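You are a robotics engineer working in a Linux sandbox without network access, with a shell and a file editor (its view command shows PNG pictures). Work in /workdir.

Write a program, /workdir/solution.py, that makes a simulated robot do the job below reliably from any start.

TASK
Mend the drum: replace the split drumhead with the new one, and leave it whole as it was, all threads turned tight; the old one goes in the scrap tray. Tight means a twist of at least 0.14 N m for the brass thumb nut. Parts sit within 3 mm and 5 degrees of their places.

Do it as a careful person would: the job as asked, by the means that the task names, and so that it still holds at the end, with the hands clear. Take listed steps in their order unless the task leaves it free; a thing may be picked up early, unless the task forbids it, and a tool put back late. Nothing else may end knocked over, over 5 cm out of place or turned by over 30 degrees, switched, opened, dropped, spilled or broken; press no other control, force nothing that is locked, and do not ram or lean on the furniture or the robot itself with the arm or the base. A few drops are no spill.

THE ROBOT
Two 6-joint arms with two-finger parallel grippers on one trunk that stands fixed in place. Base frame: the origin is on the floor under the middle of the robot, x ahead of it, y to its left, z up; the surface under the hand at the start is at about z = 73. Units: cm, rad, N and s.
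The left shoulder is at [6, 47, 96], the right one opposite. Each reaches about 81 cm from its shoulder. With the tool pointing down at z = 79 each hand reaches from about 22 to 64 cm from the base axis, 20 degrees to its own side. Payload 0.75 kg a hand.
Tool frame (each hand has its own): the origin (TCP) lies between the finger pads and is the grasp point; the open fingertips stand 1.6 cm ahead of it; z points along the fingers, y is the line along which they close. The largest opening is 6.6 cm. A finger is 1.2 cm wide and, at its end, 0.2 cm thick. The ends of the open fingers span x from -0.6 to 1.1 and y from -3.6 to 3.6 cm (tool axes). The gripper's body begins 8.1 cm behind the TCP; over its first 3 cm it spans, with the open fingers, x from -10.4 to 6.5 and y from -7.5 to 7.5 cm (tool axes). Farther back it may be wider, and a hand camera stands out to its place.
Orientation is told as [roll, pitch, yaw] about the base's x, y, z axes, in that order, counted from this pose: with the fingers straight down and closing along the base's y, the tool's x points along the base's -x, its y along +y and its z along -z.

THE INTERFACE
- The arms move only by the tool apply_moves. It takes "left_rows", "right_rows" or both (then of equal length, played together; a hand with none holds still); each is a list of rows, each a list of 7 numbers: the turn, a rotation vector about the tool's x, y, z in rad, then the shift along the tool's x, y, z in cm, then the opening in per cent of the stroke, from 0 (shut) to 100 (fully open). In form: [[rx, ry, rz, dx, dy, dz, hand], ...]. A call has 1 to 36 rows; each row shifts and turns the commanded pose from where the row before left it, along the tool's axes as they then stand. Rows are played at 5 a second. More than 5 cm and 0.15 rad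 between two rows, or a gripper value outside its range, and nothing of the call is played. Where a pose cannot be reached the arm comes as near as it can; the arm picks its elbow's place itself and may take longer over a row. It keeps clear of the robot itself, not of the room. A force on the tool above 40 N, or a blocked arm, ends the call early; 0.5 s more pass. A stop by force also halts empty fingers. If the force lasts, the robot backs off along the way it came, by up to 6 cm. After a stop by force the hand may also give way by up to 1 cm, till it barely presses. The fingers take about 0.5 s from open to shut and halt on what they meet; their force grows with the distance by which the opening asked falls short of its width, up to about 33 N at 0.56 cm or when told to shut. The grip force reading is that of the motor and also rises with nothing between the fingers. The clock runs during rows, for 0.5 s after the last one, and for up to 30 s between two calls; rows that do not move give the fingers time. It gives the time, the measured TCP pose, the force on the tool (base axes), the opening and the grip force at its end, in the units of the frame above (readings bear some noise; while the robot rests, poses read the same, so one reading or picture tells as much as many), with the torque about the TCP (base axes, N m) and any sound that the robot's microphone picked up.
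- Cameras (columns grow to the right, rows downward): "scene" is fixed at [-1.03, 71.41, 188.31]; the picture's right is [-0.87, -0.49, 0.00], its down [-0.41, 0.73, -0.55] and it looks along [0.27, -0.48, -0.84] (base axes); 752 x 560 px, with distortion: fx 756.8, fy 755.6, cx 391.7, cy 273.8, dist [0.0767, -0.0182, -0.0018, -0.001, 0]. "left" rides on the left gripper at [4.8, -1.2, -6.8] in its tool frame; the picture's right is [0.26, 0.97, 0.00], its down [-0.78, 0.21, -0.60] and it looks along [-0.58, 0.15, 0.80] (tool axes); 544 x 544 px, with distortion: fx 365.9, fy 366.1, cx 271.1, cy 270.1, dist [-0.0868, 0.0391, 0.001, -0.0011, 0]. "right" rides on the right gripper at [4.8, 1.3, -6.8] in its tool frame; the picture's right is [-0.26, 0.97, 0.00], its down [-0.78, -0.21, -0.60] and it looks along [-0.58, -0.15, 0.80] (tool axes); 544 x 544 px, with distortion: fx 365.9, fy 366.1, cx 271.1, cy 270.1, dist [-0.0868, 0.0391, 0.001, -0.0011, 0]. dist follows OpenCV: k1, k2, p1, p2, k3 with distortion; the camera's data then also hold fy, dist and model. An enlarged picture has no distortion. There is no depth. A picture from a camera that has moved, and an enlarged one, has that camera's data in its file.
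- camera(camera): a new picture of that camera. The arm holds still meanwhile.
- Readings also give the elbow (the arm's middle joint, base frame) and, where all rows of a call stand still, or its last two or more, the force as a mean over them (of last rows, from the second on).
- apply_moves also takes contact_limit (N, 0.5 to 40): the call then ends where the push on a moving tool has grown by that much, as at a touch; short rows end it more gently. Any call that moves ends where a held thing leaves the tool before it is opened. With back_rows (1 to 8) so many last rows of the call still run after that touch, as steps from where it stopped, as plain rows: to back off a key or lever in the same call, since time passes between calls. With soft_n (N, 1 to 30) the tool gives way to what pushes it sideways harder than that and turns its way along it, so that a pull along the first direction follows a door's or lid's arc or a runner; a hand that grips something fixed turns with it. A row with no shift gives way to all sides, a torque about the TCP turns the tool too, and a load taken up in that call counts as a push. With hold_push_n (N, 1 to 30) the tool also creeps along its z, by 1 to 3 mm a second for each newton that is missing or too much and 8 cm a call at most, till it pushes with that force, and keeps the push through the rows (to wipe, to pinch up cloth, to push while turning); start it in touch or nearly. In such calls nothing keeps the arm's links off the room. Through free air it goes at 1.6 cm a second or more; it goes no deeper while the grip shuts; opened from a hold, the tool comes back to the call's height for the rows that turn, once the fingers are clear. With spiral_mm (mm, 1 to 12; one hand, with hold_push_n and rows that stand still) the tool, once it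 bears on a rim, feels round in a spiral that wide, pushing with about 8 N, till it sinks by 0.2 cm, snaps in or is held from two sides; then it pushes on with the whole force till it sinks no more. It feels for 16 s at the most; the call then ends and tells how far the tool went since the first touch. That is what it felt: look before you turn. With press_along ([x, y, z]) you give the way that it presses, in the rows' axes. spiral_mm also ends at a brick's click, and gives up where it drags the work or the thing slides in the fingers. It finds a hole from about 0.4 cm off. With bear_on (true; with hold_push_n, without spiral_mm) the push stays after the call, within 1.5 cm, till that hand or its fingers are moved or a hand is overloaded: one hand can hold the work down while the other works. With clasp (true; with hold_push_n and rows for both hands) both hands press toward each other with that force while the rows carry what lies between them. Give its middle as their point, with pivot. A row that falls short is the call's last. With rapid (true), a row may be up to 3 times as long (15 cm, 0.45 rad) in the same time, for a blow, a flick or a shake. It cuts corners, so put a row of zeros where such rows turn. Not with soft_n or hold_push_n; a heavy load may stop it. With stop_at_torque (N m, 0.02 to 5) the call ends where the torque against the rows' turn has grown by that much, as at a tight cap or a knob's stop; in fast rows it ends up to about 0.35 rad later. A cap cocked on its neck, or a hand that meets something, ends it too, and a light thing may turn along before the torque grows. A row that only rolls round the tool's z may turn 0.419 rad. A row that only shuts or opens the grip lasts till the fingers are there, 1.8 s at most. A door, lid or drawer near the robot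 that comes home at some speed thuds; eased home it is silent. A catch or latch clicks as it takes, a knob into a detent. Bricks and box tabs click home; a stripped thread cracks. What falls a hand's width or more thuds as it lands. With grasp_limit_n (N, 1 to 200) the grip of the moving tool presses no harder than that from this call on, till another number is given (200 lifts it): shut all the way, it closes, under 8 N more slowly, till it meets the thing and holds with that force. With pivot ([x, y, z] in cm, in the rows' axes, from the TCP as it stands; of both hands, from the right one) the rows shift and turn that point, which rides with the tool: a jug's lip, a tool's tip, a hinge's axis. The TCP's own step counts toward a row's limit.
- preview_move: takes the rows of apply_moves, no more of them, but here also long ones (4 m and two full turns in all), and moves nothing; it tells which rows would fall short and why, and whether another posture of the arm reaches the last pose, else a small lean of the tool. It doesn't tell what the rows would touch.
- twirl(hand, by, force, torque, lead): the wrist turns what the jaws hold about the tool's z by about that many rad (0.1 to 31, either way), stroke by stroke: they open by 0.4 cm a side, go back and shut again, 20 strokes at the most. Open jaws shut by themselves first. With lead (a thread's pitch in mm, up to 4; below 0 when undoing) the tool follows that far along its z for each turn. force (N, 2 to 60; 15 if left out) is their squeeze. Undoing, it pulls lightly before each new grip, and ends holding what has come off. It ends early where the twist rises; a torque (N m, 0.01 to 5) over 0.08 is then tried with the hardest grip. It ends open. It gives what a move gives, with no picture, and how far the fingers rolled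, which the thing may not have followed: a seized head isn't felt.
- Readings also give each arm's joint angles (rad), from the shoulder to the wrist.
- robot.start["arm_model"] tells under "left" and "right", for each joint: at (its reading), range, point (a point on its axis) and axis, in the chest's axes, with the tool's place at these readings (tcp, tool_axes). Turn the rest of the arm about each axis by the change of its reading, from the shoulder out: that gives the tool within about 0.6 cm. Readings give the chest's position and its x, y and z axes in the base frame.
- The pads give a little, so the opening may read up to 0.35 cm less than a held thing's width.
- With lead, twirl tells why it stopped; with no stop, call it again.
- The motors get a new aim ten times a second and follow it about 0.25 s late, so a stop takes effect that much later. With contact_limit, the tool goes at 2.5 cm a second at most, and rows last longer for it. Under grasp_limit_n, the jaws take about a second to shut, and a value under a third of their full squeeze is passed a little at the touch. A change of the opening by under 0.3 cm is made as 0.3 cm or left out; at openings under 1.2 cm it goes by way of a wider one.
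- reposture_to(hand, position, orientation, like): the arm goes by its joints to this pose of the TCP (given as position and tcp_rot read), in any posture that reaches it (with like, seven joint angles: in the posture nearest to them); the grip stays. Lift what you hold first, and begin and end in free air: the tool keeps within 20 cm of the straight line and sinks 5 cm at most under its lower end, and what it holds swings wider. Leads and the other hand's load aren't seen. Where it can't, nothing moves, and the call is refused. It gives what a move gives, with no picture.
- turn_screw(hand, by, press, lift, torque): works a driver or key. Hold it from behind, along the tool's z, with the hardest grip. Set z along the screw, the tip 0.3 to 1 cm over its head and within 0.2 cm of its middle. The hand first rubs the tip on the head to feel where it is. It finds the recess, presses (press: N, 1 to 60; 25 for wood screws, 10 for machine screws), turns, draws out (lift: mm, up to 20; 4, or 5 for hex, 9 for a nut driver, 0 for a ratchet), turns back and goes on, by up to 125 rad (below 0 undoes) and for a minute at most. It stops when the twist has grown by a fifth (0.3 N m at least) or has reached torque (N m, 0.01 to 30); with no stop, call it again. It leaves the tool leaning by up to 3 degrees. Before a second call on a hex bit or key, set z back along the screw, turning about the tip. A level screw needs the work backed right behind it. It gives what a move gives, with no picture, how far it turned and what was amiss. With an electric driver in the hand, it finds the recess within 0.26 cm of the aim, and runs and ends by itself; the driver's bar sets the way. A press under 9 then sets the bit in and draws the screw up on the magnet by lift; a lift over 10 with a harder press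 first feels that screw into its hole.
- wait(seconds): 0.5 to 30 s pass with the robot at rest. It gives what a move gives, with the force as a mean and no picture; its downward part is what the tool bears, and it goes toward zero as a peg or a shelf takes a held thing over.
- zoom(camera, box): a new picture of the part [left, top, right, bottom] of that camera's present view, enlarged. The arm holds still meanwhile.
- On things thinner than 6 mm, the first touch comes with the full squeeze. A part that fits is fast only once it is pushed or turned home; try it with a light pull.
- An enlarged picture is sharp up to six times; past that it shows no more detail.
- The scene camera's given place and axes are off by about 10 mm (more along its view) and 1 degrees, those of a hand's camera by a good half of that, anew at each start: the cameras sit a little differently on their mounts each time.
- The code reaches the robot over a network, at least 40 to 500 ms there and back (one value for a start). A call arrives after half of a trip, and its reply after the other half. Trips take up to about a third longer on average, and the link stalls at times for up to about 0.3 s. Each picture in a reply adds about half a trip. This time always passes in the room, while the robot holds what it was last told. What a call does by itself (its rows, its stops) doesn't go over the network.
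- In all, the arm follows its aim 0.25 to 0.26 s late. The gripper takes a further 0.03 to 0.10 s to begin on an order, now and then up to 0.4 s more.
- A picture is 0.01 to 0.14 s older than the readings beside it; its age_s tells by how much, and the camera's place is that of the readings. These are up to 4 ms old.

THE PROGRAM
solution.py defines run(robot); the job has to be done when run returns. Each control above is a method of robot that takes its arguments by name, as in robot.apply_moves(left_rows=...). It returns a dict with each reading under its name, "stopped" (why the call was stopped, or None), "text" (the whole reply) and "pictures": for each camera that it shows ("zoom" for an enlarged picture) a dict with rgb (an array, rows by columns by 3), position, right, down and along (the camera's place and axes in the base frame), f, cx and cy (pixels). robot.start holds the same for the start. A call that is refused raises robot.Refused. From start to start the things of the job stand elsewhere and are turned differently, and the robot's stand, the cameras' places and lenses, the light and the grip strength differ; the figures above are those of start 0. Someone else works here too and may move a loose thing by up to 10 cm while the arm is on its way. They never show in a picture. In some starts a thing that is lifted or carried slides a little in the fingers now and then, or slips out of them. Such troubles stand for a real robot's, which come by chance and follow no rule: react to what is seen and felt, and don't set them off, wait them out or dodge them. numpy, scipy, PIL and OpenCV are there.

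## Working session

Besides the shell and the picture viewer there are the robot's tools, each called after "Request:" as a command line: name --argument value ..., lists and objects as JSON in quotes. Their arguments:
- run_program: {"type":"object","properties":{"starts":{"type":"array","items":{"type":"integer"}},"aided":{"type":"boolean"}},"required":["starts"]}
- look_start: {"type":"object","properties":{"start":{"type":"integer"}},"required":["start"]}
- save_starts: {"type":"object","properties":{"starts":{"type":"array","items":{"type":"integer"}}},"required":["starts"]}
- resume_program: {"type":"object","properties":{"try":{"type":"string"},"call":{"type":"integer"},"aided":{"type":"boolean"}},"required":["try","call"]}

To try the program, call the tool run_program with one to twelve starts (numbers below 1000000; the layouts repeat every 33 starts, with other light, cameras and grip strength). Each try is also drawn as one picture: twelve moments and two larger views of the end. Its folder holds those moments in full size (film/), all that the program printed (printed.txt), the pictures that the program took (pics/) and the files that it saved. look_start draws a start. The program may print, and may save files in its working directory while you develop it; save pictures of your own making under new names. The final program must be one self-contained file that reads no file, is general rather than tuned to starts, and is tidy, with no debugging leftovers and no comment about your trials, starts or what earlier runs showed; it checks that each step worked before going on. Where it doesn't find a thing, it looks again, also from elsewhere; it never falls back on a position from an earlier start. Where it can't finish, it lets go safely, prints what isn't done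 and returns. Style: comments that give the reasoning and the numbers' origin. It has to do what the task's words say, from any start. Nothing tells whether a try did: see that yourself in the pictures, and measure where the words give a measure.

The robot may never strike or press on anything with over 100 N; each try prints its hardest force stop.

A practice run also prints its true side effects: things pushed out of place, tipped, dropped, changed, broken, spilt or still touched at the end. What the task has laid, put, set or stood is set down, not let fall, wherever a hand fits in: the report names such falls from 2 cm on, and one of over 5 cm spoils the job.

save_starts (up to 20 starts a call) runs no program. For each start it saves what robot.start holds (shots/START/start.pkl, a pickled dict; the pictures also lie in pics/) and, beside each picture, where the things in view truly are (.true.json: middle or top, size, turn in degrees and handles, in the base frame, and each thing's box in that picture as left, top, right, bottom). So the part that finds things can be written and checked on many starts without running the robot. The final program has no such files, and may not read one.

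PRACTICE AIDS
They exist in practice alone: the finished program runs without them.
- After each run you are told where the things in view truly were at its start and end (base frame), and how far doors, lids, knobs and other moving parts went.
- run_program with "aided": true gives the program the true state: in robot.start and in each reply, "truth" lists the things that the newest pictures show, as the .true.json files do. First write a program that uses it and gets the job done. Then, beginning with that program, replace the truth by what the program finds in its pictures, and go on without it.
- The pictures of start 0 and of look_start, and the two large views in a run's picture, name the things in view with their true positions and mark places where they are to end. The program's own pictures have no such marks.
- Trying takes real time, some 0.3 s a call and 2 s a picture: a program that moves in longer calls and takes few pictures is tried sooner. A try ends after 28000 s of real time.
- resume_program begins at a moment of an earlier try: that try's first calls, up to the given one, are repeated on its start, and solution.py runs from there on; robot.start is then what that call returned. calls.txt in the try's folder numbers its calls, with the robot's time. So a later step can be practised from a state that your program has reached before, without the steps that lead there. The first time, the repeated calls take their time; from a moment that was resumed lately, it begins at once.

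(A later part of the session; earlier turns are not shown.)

```bash
cd /workdir && cat parts/20_arm.py parts/30_calib.py
```

```text
# ---------------------------------------------------------------- the arms

class Trouble(Exception):
    """A step that did not work and could not be put right."""


class Arm:
    """One arm, moved in true coordinates.

    Friction gives each joint a dead band: it moves only once its command leads it by BAND, and
    gravity shifts that band by SAG. Every move therefore adds the lead that its direction needs,
    and `lead` remembers where the command was left. Both tables come from stepping the joints.
    """

    BAND = np.array([0.0015, 0.012, 0.007, 0.003, 0.0035, 0.0025])
    SAG = np.array([0.0, 0.014, -0.007, 0.0, 0.006, 0.0])
    SLIP = np.array([0.0012, 0.002, 0.002, 0.003, 0.003, 0.004])  # least step a joint makes
    ELBOW_LEAST = 0.5                                             # the arm is straight at 0.2

    def __init__(self, robot, side, start):
        self.robot, self.side = robot, side
        self.sign = 1 if side == "left" else -1
        self.chain = Chain(start["arm_model"][side], np.array(start["chest position"]))
        self.offset, self.lead, self.opening = np.zeros(6), np.zeros(6), 100.0
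        self.load = NOTHING  # points of what the hand holds (tool frame)
        self.nut = ORIGIN    # the foot of the nut that it last closed on (tool frame)
        self.read(start)
        self.stated_mount = inv(self.chain.forward(self.q)[0]) @ Shot(start["pictures"][side]).T
        self.mount = self.stated_mount

    def read(self, reply):
        key = self.side + "_"
        turn = Rotation.from_euler("xyz", reply[key + "tcp_rot"]).as_matrix()
        self.q = np.array(reply[key + "joint angles"])[Chain.JOINTS]
        self.refine(pose(reply[key + "position"], turn @ TOOL_DOWN))
        self.width, self.force = reply[key + "width"], np.array(reply[key + "force"])
        self.reply = reply

    def refine(self, stated):
        """The stated pose is told more finely than the joint angles, so take them from it."""
        q = self.chain.inverse(stated, self.q)
        if q is not None and np.abs(q - self.q).max() < 0.1:
            self.q = q

    @property
    def T(self):
        return self.chain.forward(self.q + self.offset)[0]

    def call(self, control, **arguments):
        self.read(getattr(self.robot, control)(**arguments))
        if self.reply["stopped"]:
            self.lead = self.SAG.copy()  # a stop sets the command to where the arm is
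        return self.reply

    def drifted(self, before, joints=slice(6)):
        """Resting joints creep or get pushed, while their command stays."""
        most = np.maximum(self.BAND, np.abs(self.lead))
        self.lead[joints] = np.clip(self.lead + before - self.q, -most, most)[joints]

    def picture(self):
        shot, before = Shot(self.robot.camera(camera=self.side)["pictures"][self.side]), self.q
        self.refine(shot.T @ inv(self.stated_mount))
        self.drifted(before)
        shot.q, shot.T = self.q, self.T @ self.mount
        return shot

    def look(self):
        return self.masked(self.picture())

    def masked(self, shot):
        """The shot with the fingers and what they hold marked as covering the view."""
        for hull in (*finger_hulls(self.width), self.load):
            shot.hide(apply(self.T, hull))
        return shot

    def solve(self, T, q=None):
        """Joint readings for the true pose T, or None where that is too near a limit."""
        q = self.chain.inverse(T, (self.q if q is None else q) + self.offset)
        if q is None:
            return None
        q = q - self.offset
        low, high = self.chain.limits.T
        usable = (q > low + 0.05).all() and (q < high - 0.05).all()
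        return q if usable and q[2] > self.ELBOW_LEAST and q[4] > 0.15 else None

    def posture(self, T):
        """Joint readings for T with the elbow up and the wrist bent down or aside, or None."""
        toward = self.toward(T[:3, 3] - 20 * T[:3, 2]) * self.chain.axes[0, 2]  # the wrist is 20 cm back
        for forearm in (0.0, 1.3, -1.3):
            for roll in (0.0, 2.0, -2.0):
                q = self.solve(T, np.array([toward, 0.4, 1.4, forearm, 1.3, roll]))
                if q is not None and abs(q[3]) < 2.0:
                    return q
        return None

    def through(self, poses):
        """The posture for the first of the poses from which the others follow in turn, or None."""
        first = q = self.posture(poses[0])
        for T in poses[1:]:
            before, q = q, None if q is None else self.solve(T, q)
            if q is None or np.abs(q - before).max() > 1.0:
                return None
        return first

    def line(self, poses, step, turn):
        """Joint way points for straight lines through the poses, or None."""
        way, q, A = [], self.q, self.T
        for B in poses:
            x = untwist(inv(A) @ B)
            n = int(max(norm(x[:3]) / step, norm(x[3:]) / turn)) + 1
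            for i in range(1, n + 1):
                q = self.solve(blend(A, B, i / n), q)
                if q is None:
                    return None
                way.append(q)
            A = B
        return way

    def rows(self, way):
        """Rows that take the joints through the way points; also the lead they end with."""
        lead, last, rows = np.clip(self.lead, -self.BAND, self.BAND), self.q.copy(), []
        A = self.chain.forward(self.q + self.lead - self.SAG)[0]
        for q in way:
            moving = np.abs(q - last) > self.SLIP / 2
            lead[moving] = (np.sign(q - last) * self.BAND)[moving]
            last[moving] = q[moving]
            B = self.chain.forward(q + lead - self.SAG)[0]
            x = untwist(inv(A) @ B)
            n = int(max(norm(x[:3]) / 4.9, norm(x[3:]) / 0.148)) + 1  # a row's limits
            for i in range(n):
                y = untwist(inv(blend(A, B, i / n)) @ blend(A, B, (i + 1) / n))
                rows.append([*map(float, y[3:]), *map(float, y[:3]), self.opening])
            A = B
        return rows, lead

    def follow(self, way, touching=False, **options):
        """Play the way points; returns why that was stopped, or None. Where they end in a touch,
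        what the joints fall short by is further lead."""
        rows, self.lead = self.rows(way)
        for i in range(0, len(rows), 36):
            reply = self.call("apply_moves", **{self.side + "_rows": rows[i:i + 36]}, **options)
            if reply["stopped"]:
                return reply["stopped"]
        if touching:
            self.lead += way[-1] - self.q
        return None

    def move(self, *poses, step=3.5, turn=0.12, width=None, **options):
        """Go in straight lines through the poses, `step` cm a row (five rows a second)."""
        way = self.line(poses, step, turn)
        if way is None:
            raise Trouble(f"the {self.side} hand cannot reach {poses[-1][:3, 3].round(1)}")
        if width is not None:
            self.opening = 100 * width / STROKE
        return self.follow(way, **options)

    def swing(self, *stops, width=None, pace=1.0):
        """Go through these joint readings in straight lines of the joints."""
        way = []
        for a, b in zip((self.q,) + stops, stops):
            travel = norm(self.chain.forward(b)[0][:3, 3] - self.chain.forward(a)[0][:3, 3])
            n = int(max(travel / 3.5, np.abs(b - a).max() / 0.12) / pace) + 1
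            way += [a + (b - a) * i / n for i in range(1, n + 1)]
        if width is not None:
            self.opening = 100 * width / STROKE
        return self.follow(way)

    def settle(self, T, within=(0.1, 0.1, 0.15), angle=0.02, tries=6, point=ORIGIN):
        """Trim until `point` (tool frame) is where T puts it, within so much along each of the
        tool's axes. Joints move in small jumps, so each trim moves only those joints whose jump
        helps more than its scatter harms."""
        weight = np.kron(np.eye(2), T[:3, :3].T) / np.r_[within, angle, angle, 2 * angle][:, None]
        for attempt in range(tries + 1):
            now, J = self.chain.forward(self.q + self.offset)
            e = weight @ np.r_[apply(T, point) - apply(now, point), rotvec(T[:3, :3] @ now[:3, :3].T)]
            if np.abs(e).max() < 1 or attempt == tries:
                LOG('   settled', attempt, e)  #dbg
                return np.abs(e).max() < 1
            J[:3] += np.cross(J[3:].T, now[:3, :3] @ point).T
            J = weight @ J
            options = []
            for bits in range(1, 64):
                used = np.array([bits >> i & 1 for i in range(6)], bool)
                d = np.zeros(6)
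                d[used] = np.linalg.lstsq(J[:, used], e, rcond=None)[0]
                d = np.sign(d) * np.maximum(np.abs(d), self.SLIP)
                scatter = J * self.SLIP * np.where(d * self.lead < 0, 1.0, 0.5)
                options.append((norm(J @ d - e) ** 2 + (scatter[:, used] ** 2).sum(), bits, d))
            q0, l0 = self.q, self.lead  #dbg
            self.follow([self.q + min(options)[2]])
            TRIM(self.side, l0, min(options)[2], self.q - q0)  #dbg

    def wrist(self, rows, **options):
        """Play rows that leave the arm's other joints alone; if those get pushed, their lead changes."""
        before = self.q
        stopped = self.call("apply_moves", **{self.side + "_rows": rows}, **options)["stopped"]
        if not stopped:
            self.drifted(before, slice(5))
        return stopped

    def hand(self, width, force=None):
        self.opening = 100 * width / STROKE
        self.wrist([[0.0] * 6 + [self.opening]], **({} if force is None else {"grasp_limit_n": force}))
        return self.width

    def roll(self, angle, pace=0.41, **options):
        """Turn the wrist alone, `pace` rad a row; returns why that was stopped, or None."""
        n = max(math.ceil(abs(angle) / pace), 1)
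        return self.wrist([[0.0, 0.0, float(angle) / n, 0.0, 0.0, 0.0, self.opening]] * n, **options)

    @property
    def rolled(self):
        """The wrist's turn from its middle, counted about the tool's z."""
        return -self.sign * self.q[5]

    def upright(self, p, rolled):
        """The pose with the fingers straight down at p and the wrist rolled about that far."""
        return downward(p, self.toward(p) - rolled + self.sign * self.offset[5])

    def plumb(self, p):
        """The pose with the fingers straight down at p, turned as they are now."""
        return downward(p, bearing(-self.T[:3, 0]))

    def viewing(self, target, distance, lean, yaw=0.0, roll=0.0):
        """The tool pose that shows the target between the open fingertips."""
        R = rot(UP * self.toward(target)) @ rot([0, -lean, 0]) @ rot(UP * yaw) @ rot([roll, 0, 0]) @ TOOL_DOWN
        eye = self.mount[:3, 3]
        return pose(target - R @ (eye + distance * unit(np.array([0.5, 0, TIP]) - eye)), R)

    def toward(self, p):
        return bearing(p[:2] - self.chain.shoulder[:2])

    def distance(self, P):
        return np.linalg.norm(P[..., :2] - self.chain.shoulder[:2], axis=-1)


# ---------------------------------------------------------------- calibration

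def root(information):
    values, vectors = np.linalg.eigh(information)
    return (vectors * np.sqrt(np.maximum(values, 0))).T


class Calibration:
    """Joint offsets and camera mounts of both arms, from pictures of the fingers and of the
    whole drum, which stands level on the table while they are taken."""

    # Joint offsets, then mount shift and turn: the errors that the robot's description gives.
    SPREAD = np.array([0.01, 0.01, 0.01, 0.03, 0.03, 0.05, 0.5, 0.5, 0.5, 0.006, 0.006, 0.006])

    def __init__(self, arms, drum):
        self.arms, self.fingers, self.views = arms, [], []
        self.x = self.guess = np.r_[np.zeros(24), drum[:2, 3], bearing(drum[:3, 0])]

    def unpack(self, x, arm):
        own = x[12 * self.arms.index(arm):][:12]
        return own[:6], twist(own[6:]) @ arm.stated_mount

    @staticmethod
    def drum(x):
        return flat(x[24], x[25], TABLE, x[26])

    def residuals(self, x):
        out = [(x - self.guess) / np.r_[self.SPREAD, self.SPREAD, 10, 10, 0.5]]
        for arm, seen, weight in self.fingers:
            out.append(weight @ untwist(inv(self.unpack(x, arm)[1] @ seen)))
        for arm, q, seen, weight in self.views:
            offset, mount = self.unpack(x, arm)
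            out.append(weight @ untwist(inv(arm.chain.forward(q + offset)[0] @ mount @ seen) @ self.drum(x)))
        return np.concatenate(out)

    def solve(self):
        """Update the arms; returns the drum's pose."""
        self.x = least_squares(self.residuals, self.x, loss="soft_l1", f_scale=2.0, x_scale="jac").x
        for arm in self.arms:
            arm.offset, arm.mount = self.unpack(self.x, arm)
        return self.drum(self.x)

    def sound(self):
        """Whether each arm has views enough, and they agree to within their stated errors."""
        enough = all(sum(v[0] is arm for v in self.views) >= 4 and any(f[0] is arm for f in self.fingers)
                     for arm in self.arms)
        return enough and np.mean(self.residuals(self.x) ** 2) < 1.5

    def add_fingers(self, arm, shot):
        """`shot` shows the arm's own open fingers, unmasked."""
        T = arm.T
        if not any(entry[0] is arm for entry in self.fingers):
            for _ in range(2):
                T = search_edges([shot], open_fingers, T, lattice(*[(1.5, 0.1)] * 3), blur=3)
        fit = fit_edges([shot], open_fingers, T, [1, 1, 1, 0.01, 0.01, 0.01])
        if fit.share > 0.7:
            self.fingers.append((arm, inv(shot.T) @ fit.T, root(fit.information)))
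        return fit.share > 0.7

    def add_drum(self, arm, shot, fit):
        # The arm's own model is good to about 0.4 mm and 2 mrad, however sharp the picture.
        slack = np.diag([0.04, 0.04, 0.04, 0.002, 0.002, 0.002]) ** 2
        covariance = np.linalg.inv(fit.information + np.eye(6)) + slack
        self.views.append((arm, shot.q, inv(shot.T) @ fit.T, root(np.linalg.inv(covariance))))
```

```bash
cd /workdir && cat parts/40_workshop.py parts/50_shift.py
```

```text
# ---------------------------------------------------------------- seeing and getting about

REACH = 56.0   # level distance from a shoulder at which the fingers can still work straight down
SEEN = 0.72    # share of its edges that a thing in view shows; other things give 0.5 at most
APART = 17.0   # between the two hands' axes; at 11 the robot's own guard steps in
MOVED = 13.0   # how far from its last place a loose thing is looked for


class Workshop:
    """Both arms, what is known of the table, and how far the drum is taken apart."""

    # Bearing toward the robot's middle, distance from the shoulder and lean of each survey view.
    SURVEY = [(1.1, 28, 0.05), (0.8, 40, 0.25), (0.0, 36, 0.25), (0.15, 22, -0.1)]
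    # Distance, lean, yaw and roll of the calibration views: they turn each wrist joint both ways.
    CALIBRATION = [(32, 0.1, 0, 0), (27, 0, -0.8, 0), (27, 0, 0.8, 0),
                   (24, 0.5, 0, 0), (26, 0.1, 0, 0.3), (26, 0.1, 0, -0.3)]

    def __init__(self, robot):
        self.arms = [Arm(robot, side, robot.start) for side in ("left", "right")]
        self.nuts = {k: 0.0 for k in range(6)}  # those on their studs, and how high above the ear
        self.hoop_on = self.head_on = True
        self.bench = None

    @property
    def drum_shape(self):
        return drum_shape(self.nuts, self.hoop_on, self.head_on)

    def other(self, arm):
        return self.arms[1 - self.arms.index(arm)]

    @staticmethod
    def home(arm):
        return arm.posture(downward([24, arm.sign * 42, 108], 0))

    def survey(self):
        """Calibrate both arms on the drum, then map the table with the same pictures."""
        for arm in self.arms:
            arm.swing(self.home(arm))
        for height in (112, 118):
            shots = []
            for arm in self.arms:
                for inward, distance, lean in self.SURVEY:
                    yaw = -arm.sign * inward
                    place = arm.chain.shoulder * [1, 1, 0] + heading(yaw) * distance + UP * height
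                    arm.swing(arm.posture(pose(place, rot(UP * yaw) @ rot([0, -lean, 0]) @ TOOL_DOWN)))
                    shots.append((arm, arm.picture()))
            drum = self.best_of(shots, self.drum_shape, TABLE, tilt=0.06, rise=2)
            drum = None if drum is None else self.calibrate(drum, shots)
            if drum is None:
                continue
            self.drum = Thing(drum, EAR_END, EAR_TOP + NUT_H + 0.7)
            head = self.best_of(shots, HEAD, TABLE - 0.5, others=[self.drum])  # its rest is lower than the shell
            tray = self.best_of(shots, TRAY, TABLE, others=[self.drum])
            if head is not None and tray is not None:
                self.new_head, self.tray = Thing(head, RING_R, SKIN - 0.5), Thing(tray, TRAY_HALF, TRAY_TOP, True)
                self.drum_home = Thing(drum, EAR_END, 0.0)
                self.bench = Bench(bare_table([s for _, s in shots]), [self.drum, self.new_head, self.tray])
                LOG('bench', drum[:2, 3], head[:2, 3], tray[:2, 3], self.bench.near, self.bench.right, self.bench.left)  #dbg
                return
        raise Trouble("the drum, the new head and the tray were not all found")

    def best_of(self, shots, shape, z, **options):
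        """The level pose from the nearest of the shots that show the shape well, or None."""
        found = []
        for arm, shot in shots:
            self.place_shot(arm, shot)
            fit = find(shot, shape, flat(45, 0, z), 100, **options)
            if fit.share > 0.8:
                found.append((norm(fit.T[:3, 3] - shot.T[:3, 3]) - 100 * fit.share, len(found), fit.T))
        return levelled(min(found)[2], z) if found else None

    @staticmethod
    def place_shot(arm, shot):
        """Give a shot taken with open fingers the pose that the newest calibration tells."""
        T = arm.chain.forward(shot.q + arm.offset)[0]
        shot.T, shot.hidden[:] = T @ arm.mount, 0
        for hull in finger_hulls(STROKE):
            shot.hide(apply(T, hull))

    def calibrate(self, drum, shots):
        """Returns the drum's pose, or None. The views are taken anew if they disagree, as they do
        where the drum is moved meanwhile."""
        for _ in range(3):
            calibration = Calibration(self.arms, drum)
            for arm in self.arms:
                for i, (distance, lean, yaw, roll) in enumerate(self.CALIBRATION):
                    postures = (arm.posture(arm.viewing(drum[:3, 3] + UP * 6, distance, lean + more, yaw, roll))
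                                for more in (0, 0.15, 0.3, 0.45, 0.6))
                    q = next((q for q in postures if q is not None), None)
                    if q is None:
                        continue
                    arm.swing(q)
                    shot = arm.picture()
                    if i < 3 and calibration.add_fingers(arm, shot):
                        calibration.solve()
                    self.place_shot(arm, shot)
                    shots.append((arm, shot))
                    fit = find(shot, self.drum_shape, drum, MOVED, tilt=0.06, rise=2)
                    if fit.share > SEEN:
                        fit = fit_edges([shot], self.drum_shape, fit.T, [2, 2, 2, 0.06, 0.06, 0.1], (6, 4))
                        calibration.add_drum(arm, shot, fit)
                        drum = calibration.solve()
                    LOG('cal', arm.side, i, round(fit.share, 2), fit.count, untwist(inv(drum) @ fit.T))  #dbg
                arm.swing(self.home(arm))
            LOG('cal', calibration.x, (calibration.residuals(calibration.x) ** 2).sum())  #dbg
            if calibration.sound():
                return drum
        return None

    def clearance(self, arm, T, besides=()):
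        fingers = [[0, side * (arm.opening * STROKE / 200 + 0.3), TIP] for side in (1, -1)]
        return self.bench.clearance(apply(T, np.vstack([GRIPPER, fingers, arm.load])), besides)

    def go(self, arm, q, width=None, pace=1.0, company=False):
        """Swing to q through free air, by a higher way where the direct one passes too close.
        The other arm makes way first, unless its company is wanted."""
        other = self.other(arm)
        if not company and np.abs(other.q - self.home(other)).max() > 0.2:
            self.go(other, self.home(other), company=True)
        A, B = (arm.chain.forward(x + arm.offset)[0] for x in (arm.q, q))
        margin = min(2.0, self.clearance(arm, A) - 0.2, self.clearance(arm, B) - 0.2)
        for rise, inward in ((0, 0), (3, 0), (6, 0), (3, 8), (6, 8), (10, 0), (10, 12), (16, 12)):
            stops = [self.raised(arm, arm.q, rise), self.raised(arm, q, rise), q] if rise else [q]
            if inward:
                stops.insert(1, self.raised(arm, (arm.q + q) / 2, rise, inward))
            way = [a + (b - a) * t for a, b in zip([arm.q] + stops, stops) for t in np.linspace(0.05, 1, 20)]
            if all(self.clearance(arm, arm.chain.forward(x + arm.offset)[0]) > margin for x in way):
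                break
        else:
            stops = [self.raised(arm, arm.q, 10), self.home(arm), self.raised(arm, q, 10), q]
        LOG('go', arm.side, B[:3, 3], 'rise', rise, len(stops), round(margin, 1))  #dbg
        return arm.swing(*stops, width=width, pace=pace)

    @staticmethod
    def raised(arm, q, rise, inward=0.0):
        """The posture that much higher and nearer; drawn in more where it would be out of reach."""
        T = arm.chain.forward(q + arm.offset)[0]
        for more in (0.0, 0.3, 0.6, 1.0):
            higher = arm.solve(shifted(T, rise * UP - (inward + more * rise) * heading(arm.toward(T[:3, 3]))), q)
            if higher is not None:
                return higher
        return q

    def view(self, arm, target, distance, yaw=0.0, **options):
        """Take the hand to where it sees the target; returns the picture, or None."""
        for lean in (0, 0.15, -0.15, 0.3, -0.3, 0.45, 0.6, 0.75):
            T = arm.viewing(target, distance, lean, yaw)
            q = arm.posture(T) if self.clearance(arm, T) > 3 else None
            if q is not None:
                self.go(arm, q, None if len(arm.load) else STROKE, **options)
                return arm.look()
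        return None

    def locate(self, thing, shape, name, arm=None, **looseness):
        """Bring a thing's pose up to date, from farther and farther off until it is seen. Returns
        the pose as fitted, with its tilt and height, and the picture."""
        arm = arm or min(self.arms, key=lambda a: a.distance(thing.at))
        others = [t for t in self.bench.things if t.half > REST_R and t.gap(thing.at) > 0]
        for looker, distance, yaw in ((arm, 27, 0), (arm, 38, 0.5), (self.other(arm), 38, 0), (arm, 42, -0.5)):
            shot = self.view(looker, thing.at + UP * shape.height, distance, yaw)
            if shot is None:
                continue
            fit = match([shot], shape, thing.T, **looseness)
            if fit.share < SEEN + 0.13:
                fit = max(fit, find(shot, shape, thing.T, MOVED, others, **looseness), key=lambda f: f.share)
            keep(shot, name, (shape, fit.T)); LOG('locate', name, round(fit.share, 2), fit.count, untwist(inv(thing.T) @ fit.T))  #dbg
            if fit.share > SEEN:
                thing.T = levelled(fit.T, thing.at[2])
                return fit.T, shot
        raise Trouble(f"the {name} is not to be seen")

    def close_look(self, shot, thing, shape, pivot=ORIGIN, swing=0.0, step=0.1, tilt=0.005, rise=0.12):
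        """Fit a thing in a picture from close by; its pose as this camera tells it, or None."""
        fit = match_turned(shot, shape, thing.T, pivot, swing, tilt=tilt, rise=rise, step=step)
        keep(shot, 'close', (shape, fit.T)); LOG('close', round(fit.share, 2), fit.count, untwist(inv(thing.T) @ fit.T))  #dbg
        if fit.share < SEEN - 0.1 or fit.count < 30:  # reflections take more edges at this range
            return None
        thing.T = levelled(fit.T, thing.at[2])
        return fit.T

    def watch(self, arm, poses):
        """Take the other hand to where it sees the drum, well apart from this hand at these poses,
        and fit the drum. Whatever it measures near there shares its errors with that fit."""
        eye, target = self.other(arm), self.drum.at + UP * 6
        shaft = np.outer(np.linspace(-24, TIP, 9), UP)
        busy = np.vstack([apply(T, shaft) for T in poses])
        for distance, lean in ((27, 0.1), (27, 0.25), (31, 0.25), (31, 0.4), (36, 0.4), (36, 0.55), (42, 0.55), (42, 0.7)):
            T = eye.viewing(target, distance, lean)
            q = eye.posture(T)
            apart = np.linalg.norm(apply(T, shaft)[:, None] - busy, axis=-1).min()
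            if q is not None and apart > APART and self.clearance(eye, T) > 3:
                LOG('watch', distance, lean, apart)  #dbg
                self.go(eye, q, STROKE, company=True)
                return
        raise Trouble("the drum cannot be watched by the free hand")

    def watched(self, arm):
        """The other hand's picture, with this hand marked as covering the view."""
        shot = self.other(arm).look()
        arm.picture()  # its pose at about the same moment
        for hull in (*finger_hulls(arm.width), GRIPPER):
            shot.hide(apply(arm.T, hull), 8)
        return shot

    def free_spots(self, arm, near, room, edge, handle=0.0):
        """Places on the table with so much room, the nearest to `near` first. The arm reaches a
        point that lies `handle` short of each."""
        bench, distance = self.bench, arm.distance(GRID) - handle
        free = ((bench.room(GRID) > room) & (self.drum_home.gap(GRID) > room) & (bench.from_edge(GRID) > edge)
                & (bench.from_clutter(GRID) > max(room + 2, 11)) & (distance > 26) & (distance < REACH - 3))
        spots = GRID[::2, ::2][free[::2, ::2]]
        order = np.argsort(np.linalg.norm(spots - near[:2], axis=1))
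        return np.c_[spots[order], np.full(len(order), TABLE)]


# ---------------------------------------------------------------- holding the hoop's wall

HARD = 200.0  # this grasp limit lifts the limit: about 33 N
ROLL = 2.9    # the wrist rolls 3.05 rad either way


class Dragging(Workshop):
    """The arms stand far apart, so part of the stud circle is beyond both. The drum is then
    drawn nearer and turned by the hoop's wall, and put back afterwards."""

    def wall_grips(self):
        """Each arm with each tool pose (hoop's frame) that has the wall between the pads, with the
        fingertips a quarter centimetre over the skin. Midway between two ears the wall has a slight
        kink that lets it swivel in the grip, so it is taken an eighth of the way to either side."""
        for arm in self.arms:
            for a in np.add.outer(np.arange(6), (0.375, 0.625)).ravel() * math.pi / 3:
                for side in (1, -1):
                    p = heading(a) * (HOOP_IN + HOOP_OUT) / 2 + UP * (SKIN + 0.25 + TIP)
                    yield arm, downward(p, a + side * math.pi / 2) @ pose([-PAD_MIDDLE, 0, 0])

    @staticmethod
    def followed(arm, poses):
        """For how many of these upright tool poses in a row the arm's reach and wrist roll suffice."""
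        rolled = np.unwrap([wrap(arm.toward(T[:3, 3]) - bearing(-T[:3, 0])) for T in poses])
        good = (np.abs(rolled) < ROLL - 0.1) & (arm.distance(np.array(poses)[:, :3, 3]) < REACH + 1.5)
        return int(np.r_[good, False].argmin())

    def grip_wall(self, arm, thing, shape, grip):
        """Close on the wall of the hoop, on the drum or off it; False where it was not there."""
        q = arm.posture(shifted(thing.T @ grip, UP * 4))
        if q is None:
            return False
        self.go(arm, q, 3.0)
        T = self.close_look(arm.look(), thing, shape)
        if T is None:
            return False
        G = downward(apply(T, grip[:3, 3]), bearing(-(T @ grip)[:3, 0]))
        arm.move(shifted(G, UP * 1.8), G, step=1.0)
        arm.settle(G, (0.3, 0.2, 0.12))
        held = 0.1 < arm.hand(0, HARD) < 0.8
        LOG('wall', arm.side, arm.width, untwist(inv(G) @ arm.T))  #dbg
        if not held:
            self.let_go(arm, 3.0)
        return held

    @staticmethod
    def let_go(arm, width, rise=4.0):
        arm.hand(width)
        arm.load = NOTHING
        arm.move(shifted(arm.T, UP * rise), step=1.5)

    def shift_drum(self, goal):
        for _ in range(9):
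            self.locate(self.drum, self.drum_shape, "drum")
            off = untwist(inv(self.drum.T) @ goal)
            LOG('shift', off, brief(self.arms[0].robot, 'shell'))  #dbg
            if norm(off[:3]) < 0.8 and abs(off[5]) < 0.06:
                return
            way = [blend(self.drum.T, goal, t) for t in np.linspace(0, 1, 21)]

            def worth(option):
                poses = [T @ option[1] for T in way]
                n = self.followed(option[0], poses)
                return n, -option[0].distance(poses[0][:3, 3]) - option[0].distance(poses[max(n - 1, 0)][:3, 3])

            arm, grip = max(self.wall_grips(), key=worth)
            n = worth((arm, grip))[0]
            if n < 2:
                break
            if self.grip_wall(arm, self.drum, self.drum_shape, grip):
                grip = inv(self.drum.T) @ arm.T
                steps = int((n - 1) / 20 * (norm(off[:3]) + 8 * abs(off[5]))) + 1  # about 1 cm each
                arm.move(*[blend(self.drum.T, way[n - 1], (i + 1) / steps) @ grip for i in range(steps)], step=1.5)
                self.drum.T = levelled(arm.T @ inv(grip), TABLE)
                self.let_go(arm, 3.0)
        raise Trouble("the drum could not be brought where it was needed")

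    def in_reach(self, hands):
        """The studs, each with an arm, that can be worked on now; `hands` lists the arms for each."""
        options = [(arm.distance(apply(self.drum.T, stud(k))), k, arm) for k in hands for arm in hands[k]]
        return [(k, arm) for distance, k, arm in sorted(options, key=lambda o: o[:2]) if distance < REACH]

    def bring_in_reach(self, hands):
        """Move the drum to where most of these studs are in reach, by the shortest way there and home."""
        self.locate(self.drum, self.drum_shape, "drum")
        bench, start, home = self.bench, self.drum.at, self.drum_home
        places = GRID[np.linalg.norm(GRID - start[:2], axis=-1) < 14]
        ways = start[:2] + np.linspace(0, 1, 9)[:, None, None] * (places - start[:2])
        # Room for the ears, the shell well on the table, and the fingers clear of the robot's stand.
        for room, need in ((bench.room(ways, [self.drum]), EAR_END + 1.5), (bench.from_edge(ways), SHELL_R + 3),
                           (ways[..., 0] - PLATFORM_EDGE, STUD_CIRCLE + 5.5)):
            places = np.where((room.min(0) > min(need, room[0, 0] - 0.5))[:, None], places, np.nan)
        places = places[np.isfinite(places[:, 0])]
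        detour = np.linalg.norm(places - start[:2], axis=1) + np.linalg.norm(places - home.at[:2], axis=1)
        now, best = bearing(self.drum.T[:3, 0]), (-np.inf,)
        for turn in np.arange(-3.0, 3.01, 0.05):
            count = sum(np.any([arm.distance(places + (rot(UP * (now + turn)) @ stud(k))[:2]) < REACH - 1.3
                                for arm in hands[k]], 0) for k in hands)
            score = 100 * count - detour - 8 * (abs(turn) + abs(wrap(now + turn - bearing(home.T[:3, 0]))))
            best = max(best, (score.max(), *places[score.argmax()], now + turn))
        LOG('bring', best, start, now)  #dbg
        self.shift_drum(flat(best[1], best[2], TABLE, best[3]))
```

```bash
cd /workdir && cat parts/60_nuts.py parts/70_hoop.py
```

```text
# ---------------------------------------------------------------- the thumb nuts

PITCH = 0.1      # cm a turn, measured
THREAD = 0.6     # a nut is free once it has risen this far
OVER_EAR = 1.45  # fingertips over the ear while they turn a nut: about level with the hoop's rim
NUT_OPEN = 3.1   # clears the nut's head by half a centimetre
NUT_GRIP = pose([0, 0, TIP + OVER_EAR - THREAD], TOOL_DOWN)  # a loose nut's foot in the tool's frame
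NUT_CORNERS = np.array([heading(a) * r + UP * z for a in np.arange(12) * math.pi / 6
                        for r, z in ((NECK_R, 0), (NUT_R, NECK_H), (NUT_R, NUT_H))])


def holds_nut(arm):
    return 1.85 < arm.width < 2.3


class Nuts(Dragging):

    def __init__(self, robot):
        super().__init__(robot)
        self.parked = {}  # stud: the arm that took its nut off, and the nut on the table

    def see_ear(self, arm, k, shot, step=0.1):
        """The pose of the ear's top at stud k as this hand's camera tells it, or None."""
        T = self.close_look(shot, self.drum, self.drum_shape, stud(k), 0.17, step)
        return None if T is None else T @ pose(stud(k) + UP * EAR_TOP)

    def over_stud(self, arm, k, rolled):
        """Take the hand over stud k, check the drum with the camera facing it, and roll the wrist.
        Returns the ear's pose, or None where the stud is out of reach."""
        for _ in range(3):
            p = apply(self.drum.T, stud(k) + UP * (EAR_TOP + 5 + TIP))
            if arm.distance(p) > REACH + 1:
                return None
            facing = np.clip(wrap(arm.toward(p) - bearing(self.drum.at - p)), -ROLL, ROLL)
            self.go(arm, arm.posture(arm.upright(p, facing)), NUT_OPEN)
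            ear = self.see_ear(arm, k, arm.look())
            if ear is not None:
                arm.roll(rolled - arm.rolled)
                return ear
            self.locate(self.drum, self.drum_shape, "drum", arm)
        raise Trouble("a stud is not to be seen from close by")

    def turning_pose(self, arm, k, ear):
        """The pads taper, and at their tips they reach only 1 mm to the far side of the roll axis.
        So the lower the nut, the more it is taken toward the pads' middle; the drum then just
        rides along in a small circle."""
        aside = max(0.0, 0.22 - 0.36 * self.nuts[k])
        return arm.plumb(ear[:3, 3] + UP * (OVER_EAR + TIP)) @ pose([-aside, 0, 0])

    def straddle(self, arm, k, rolled):
        """Bring the open fingers down about the nut on stud k; False where it is out of reach."""
        ear = self.over_stud(arm, k, rolled)
        if ear is None:
            return False
        G = self.turning_pose(arm, k, ear)
        arm.move(shifted(G, UP * 1.8), step=1.5)
        arm.settle(shifted(G, UP * 1.8), (0.25, 0.25, 0.5), tries=3)
        arm.move(G, step=0.6)
        return True

    def gauge_nut(self, arm, k):
        """From beside the nut, measure how high it stands on its stud. Returns the ear's pose, or
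        None where the drum or the nut is not as expected."""
        shot = arm.look()
        ear = self.see_ear(arm, k, shot, 0.06)
        if ear is None:
            return None
        nut = search_edges([shot], NUT, ear @ pose(UP * self.nuts[k]), lattice(None, None, (0.5, 0.02)))
        fit = fit_edges([shot], NUT, nut, [0.01, 0.01, 0.3, 0.002, 0.002, 1e-4], (6, 4))
        LOG('   nut', k, round(fit.share, 2), fit.count, 'lift', round((inv(ear) @ fit.T)[2, 3], 3), 'in tool', (inv(arm.T) @ fit.T)[:3, 3], near_truth(arm.robot, 'nut', fit.T), brief(arm.robot, 'shell')[9:])  #dbg
        if fit.share < 0.55:
            return None
        self.nuts[k] = (inv(ear) @ fit.T)[2, 3]
        return ear

    def pinch_nut(self, arm, k, force):
        """With the open fingers about the nut: centre them on it and shut them."""
        ear = self.gauge_nut(arm, k)
        if ear is None:
            return False
        arm.settle(self.turning_pose(arm, k, ear), (0.12, 0.25, 0.17))
        return self.close_on_nut(arm, ear[:3, 3] + UP * self.nuts[k], force)

    @staticmethod
    def wind_back(arm, rolled):
        arm.hand(NUT_OPEN)
        arm.roll(rolled - arm.rolled)

    @staticmethod
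    def close_on_nut(arm, foot, force):
        """Shut the fingers on the nut whose foot is at that place; they centre it between them."""
        arm.nut = apply(inv(arm.T), foot) * [1, 0, 1]
        arm.hand(0, force)
        return holds_nut(arm)

    @staticmethod
    def held_nut(arm, shot):
        """Whether the hand still holds its nut, and where. The shot must not have the fingers masked."""
        if not holds_nut(arm):
            arm.load = NOTHING
            return False
        nut = arm.T @ pose(arm.nut, TOOL_DOWN)
        found = search_edges([shot], NUT, nut, lattice((0.5, 0.04), (0.12, 0.04), (0.6, 0.04)))
        fit = fit_edges([shot], NUT, found, [0.5, 0.5, 0.5, 0.002, 0.002, 1e-4], (6, 4, 4))
        keep(shot, 'held', (NUT, fit.T)); LOG('held', round(fit.share, 2), fit.count, arm.nut, '->', apply(inv(arm.T), fit.T[:3, 3]))  #dbg
        if fit.share > 0.7:
            arm.nut = apply(inv(arm.T), fit.T[:3, 3])
        arm.load = apply(pose(arm.nut, TOOL_DOWN), NUT_CORNERS)
        return True

    def unscrew(self, arm, k):
        """Turn the nut off its stud and lift it."""
        for stroke in range(12):
            if not self.pinch_nut(arm, k, HARD if stroke == 0 else 15):
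                return False
            if stroke == 0:
                before = self.drum.T
                arm.roll(-0.4, pace=0.08)
                LOG('   break', arm.reply[arm.side + '_moment'])  #dbg
                self.locate_spin(arm, k, before)
            arm.roll(-ROLL - arm.rolled)
            LOG('stroke', stroke, arm.width, arm.reply['time_s'])  #dbg
            if not holds_nut(arm):
                return False
            self.nuts[k] += PITCH * ROLL / math.pi
            if self.nuts[k] > THREAD + 0.02:
                low = arm.T
                arm.move(shifted(low, UP * 2.5), step=0.5)
                del self.nuts[k]
                shot = arm.picture()
                self.held_nut(arm, shot)
                if self.see_ear(arm, k, arm.masked(shot)) is not None:  # the drum has stayed on the table
                    return True
                self.nuts[k], arm.load = THREAD, NOTHING
                arm.move(low, step=0.5)
            self.wind_back(arm, ROLL)
        return False

    def locate_spin(self, arm, k, before):
        ear = self.see_ear(arm, k, arm.look())
        LOG('   spin', ear is not None, untwist(inv(before) @ self.drum.T), brief(arm.robot, 'shell'))  #dbg
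        if ear is None:
            raise Trouble("spun")

    def stand_nut(self, arm, near):
        """Stand the held nut on a free spot of the table."""
        for spot in self.free_spots(arm, near, 4.2, 4.5):
            for rolled in sorted(np.linspace(-2.4, 2.4, 7), key=lambda r: abs(r - arm.rolled)):
                G = arm.upright(spot + UP * NUT_GRIP[2, 3], rolled)
                if self.bench.clearance(apply(G, GRIPPER)) > 1.5:
                    self.go(arm, arm.posture(shifted(G, UP * 3)))
                    if not self.held_nut(arm, arm.picture()):
                        return None
                    grip = pose(arm.nut, TOOL_DOWN)
                    G = flat(*spot, bearing((arm.T @ grip)[:3, 0])) @ inv(grip)
                    arm.move(shifted(G, UP * 0.6), step=1.0)
                    arm.move(shifted(G, -UP * 0.15), step=0.25)
                    arm.settle(shifted(G, -UP * 0.1), (0.6, 0.6, 0.15), 0.05, tries=2)
                    nut = Thing(levelled(arm.T @ grip, TABLE), NUT_R, NUT_H)
                    LOG('stand', spot, (arm.T @ grip)[:3, 3])  #dbg
                    self.let_go(arm, NUT_OPEN)
                    self.close_look(arm.look(), nut, NUT)
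                    LOG('stood', nut.at, near_truth(arm.robot, 'nut', nut.T))  #dbg
                    self.bench.things.append(nut)
                    return nut
        raise Trouble("there is no room on the table for a nut")

    def take_nuts_off(self):
        while self.nuts:
            hands = {k: self.arms for k in self.nuts}
            if not self.in_reach(hands):
                self.bring_in_reach(hands)
                checkpoint(self, 'shifted')  #dbg
            k, arm = self.in_reach(hands)[0]
            LOG('#### nut', k, arm.side)  #dbg
            if self.straddle(arm, k, ROLL):
                if not self.unscrew(arm, k):
                    raise Trouble("unscrew")
                self.parked[k] = arm, self.stand_nut(arm, arm.T[:3, 3])
                checkpoint(self, f'nut {k} off')  #dbg


# ---------------------------------------------------------------- the hoop

HOOP_CORNERS = np.array([heading(a) * EAR_END + UP * RING_TOP for a in np.arange(12) * math.pi / 6])
STUD_RISE = STUD_TOP - RING_TOP  # how high the hoop stands where its ears rest on the studs


def holds_wall(arm):
    return 0.1 < arm.width < 0.8


class Hoops(Nuts):

    def hoop_grips(self, T):
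        """The arms and wall grips that reach a hoop at T, the handiest first: near the arm's own
        shoulder, and so that the hand stands off to its own side and leaves the view to the other."""
        def cost(option):
            arm, G = option[0], T @ option[1]
            return (arm.distance(G[:3, 3]) - 0.6 * arm.sign * (G[1, 3] - T[1, 3])
                    + abs(wrap(arm.toward(G[:3, 3]) - bearing(-G[:3, 0]))))
        return sorted((o for o in self.wall_grips() if self.followed(o[0], [T @ o[1]])), key=cost)

    def hoop_place(self, arm, grip):
        """A free place on the table where this grip can lay the hoop, or None."""
        G = self.drum.T @ grip
        for spot in self.free_spots(arm, heading(arm.sign * 0.9) * 75, EAR_END + 2, HOOP_OUT + 3, HOOP_IN)[::5]:
            turn = arm.toward(spot) - arm.toward(self.drum.at)
            T = flat(spot[0], spot[1], TABLE - RING_TOP, bearing(self.drum.T[:3, 0]) + turn)
            if self.followed(arm, [T @ grip]) and self.bench.clearance(apply(T @ grip, GRIPPER)) > 2:
                return T
        return None

    def park_hoop(self):
        self.locate(self.drum, self.drum_shape, "drum")
        for arm, grip in self.hoop_grips(self.drum.T):
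            place = self.hoop_place(arm, grip)
            if place is not None and self.grip_wall(arm, self.drum, self.drum_shape, grip):
                break
        else:
            raise Trouble("the hoop could not be gripped")
        grip = inv(self.drum.T) @ arm.T
        arm.move(shifted(arm.T, UP * 2.5), step=0.4)
        arm.move(shifted(arm.T, UP * 3), step=1.0)
        self.hoop_on, self.drum.top, arm.load = False, STUD_TOP, apply(inv(grip), HOOP_CORNERS)
        LOG('lifted', arm.width, place[:3, 3], brief(arm.robot, 'hoop', 'shell'))  #dbg
        G = place @ downward(grip[:3, 3], bearing(-grip[:3, 0]))
        self.go(arm, arm.posture(shifted(G, UP * 5)), pace=0.7)
        arm.move(shifted(G, UP * 0.8), step=1.2)
        arm.move(shifted(G, -UP * 0.2), step=0.25)
        self.hoop = Thing(levelled(arm.T @ inv(grip), TABLE - RING_TOP), EAR_END, HOOP_TOP - RING_TOP)
        LOG('laid', arm.width, (arm.T @ inv(grip))[:3, 3], brief(arm.robot, 'hoop', 'shell'))  #dbg
        self.let_go(arm, 3.0)
        self.bench.things.append(self.hoop)

    def fetch_hoop(self):
        """Returns the arm that holds the hoop and its tool's pose in the hoop's frame."""
        self.locate(self.hoop, HOOP, "hoop")
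        owner = min(self.arms, key=lambda a: a.distance(self.hoop.at))
        for arm, grip in self.hoop_grips(self.drum.T):
            if (arm is owner and self.followed(arm, [self.hoop.T @ grip])
                    and self.grip_wall(arm, self.hoop, HOOP, grip)):
                grip = inv(self.hoop.T) @ arm.T
                arm.move(shifted(arm.T, UP * 5), step=1.0)
                self.bench.things.remove(self.hoop)
                arm.load = apply(inv(grip), HOOP_CORNERS)
                return arm, grip
        raise Trouble("the hoop could not be picked up")

    def see_hoop(self, arm, grip, drum):
        """The free hand's view of the held hoop over the drum: the tool's pose in the hoop's frame
        and the drum's pose, each None where it is not to be seen."""
        shot = self.watched(arm)
        hoop = match_turned(shot, HOOP, arm.T @ inv(grip), grip[:3, 3], 0.25, tilt=0.03, rise=0.4)
        fit = fit_edges([shot], self.drum_shape, drum, [1, 1, 0.02, 0.002, 0.002, 0.1], (6, 4), cover=(HOOP, hoop.T))
        keep(shot, 'hoop', (HOOP, hoop.T)); LOG('see hoop', round(hoop.share, 2), round(fit.share, 2), untwist(inv(fit.T) @ hoop.T), untwist(inv(drum) @ fit.T), brief(arm.robot, 'hoop', 'shell'))  #dbg
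        return (inv(hoop.T) @ arm.T if hoop.share > SEEN else None,
                levelled(fit.T, drum[2, 3]) if fit.share > 0.6 else None)

    def lower_hoop(self, arm, grip, drum):
        """Lower the ears onto the studs; returns how high the hoop then stands over its seat.
        The holes clear the studs by under 2 mm, and the arm errs most along its reach, so the hoop
        is swept to and fro that way while it sinks."""
        G = drum @ grip
        reach, middle = heading(arm.toward(G[:3, 3])), apply(inv(grip), UP * RING_TOP)
        arm.move(shifted(G, UP * (STUD_RISE + 0.4)), step=0.3)
        arm.settle(shifted(G, UP * (STUD_RISE + 0.3)), (0.12, 0.12, 0.25), 0.005, tries=4, point=middle)
        sweep = [reach * a + UP * z for a, z in ((-0.3, 1.35), (0.3, 1.05), (-0.3, 0.8), (0.3, 0.6), (0, 0.5))]
        circles = [[heading(a) * r + UP * z for a in np.arange(1, 9) * math.pi / 4] + [UP * z]
                   for r, z in ((0.25, 0.1), (0.35, -0.1), (0.45, -0.1))]
        for way in (sweep, *circles):
            arm.move(*[shifted(G, d) for d in way], step=0.15, touching=True)
            height = arm.T[2, 3] - G[2, 3]
            LOG('lowered', untwist(inv(drum) @ arm.T @ inv(grip)), arm.force, brief(arm.robot, 'hoop', 'shell', 'new'))  #dbg
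            if not 0.25 < height < STUD_RISE - 0.25:
                break
        return height

    def fit_hoop(self):
        self.locate(self.drum, self.drum_shape, "drum")
        arm, grip = self.fetch_hoop()
        drum = None
        for _ in range(8):
            if drum is None:
                self.watch(arm, [shifted(self.drum.T @ grip, UP * z) for z in (0, 7)])
                drum = self.drum_in(self.watched(arm))
                self.go(arm, arm.posture(shifted(drum @ grip, UP * 6)), pace=0.7, company=True)
            arm.move(shifted(drum @ grip, UP * (STUD_RISE + 1.2)), step=0.6)
            seen, drum = self.see_hoop(arm, grip, drum)
            if seen is None or drum is None:
                raise Trouble("hoop unseen")
            grip = seen
            if self.lower_hoop(arm, grip, drum) < 0.3:
                self.let_go(arm, 3.0)
                self.hoop_on, self.drum.T = True, levelled(drum, TABLE)
                return
            arm.move(shifted(arm.T, UP * 1.5), step=0.4)
        raise Trouble("the hoop does not go over the studs")

    def drum_in(self, shot):
        """The drum's pose as this picture tells it."""
        fit = match([shot], self.drum_shape, self.drum.T)
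        LOG('drum in', round(fit.share, 2), untwist(inv(self.drum.T) @ fit.T))  #dbg
        return levelled(fit.T, fit.T[2, 3])
```

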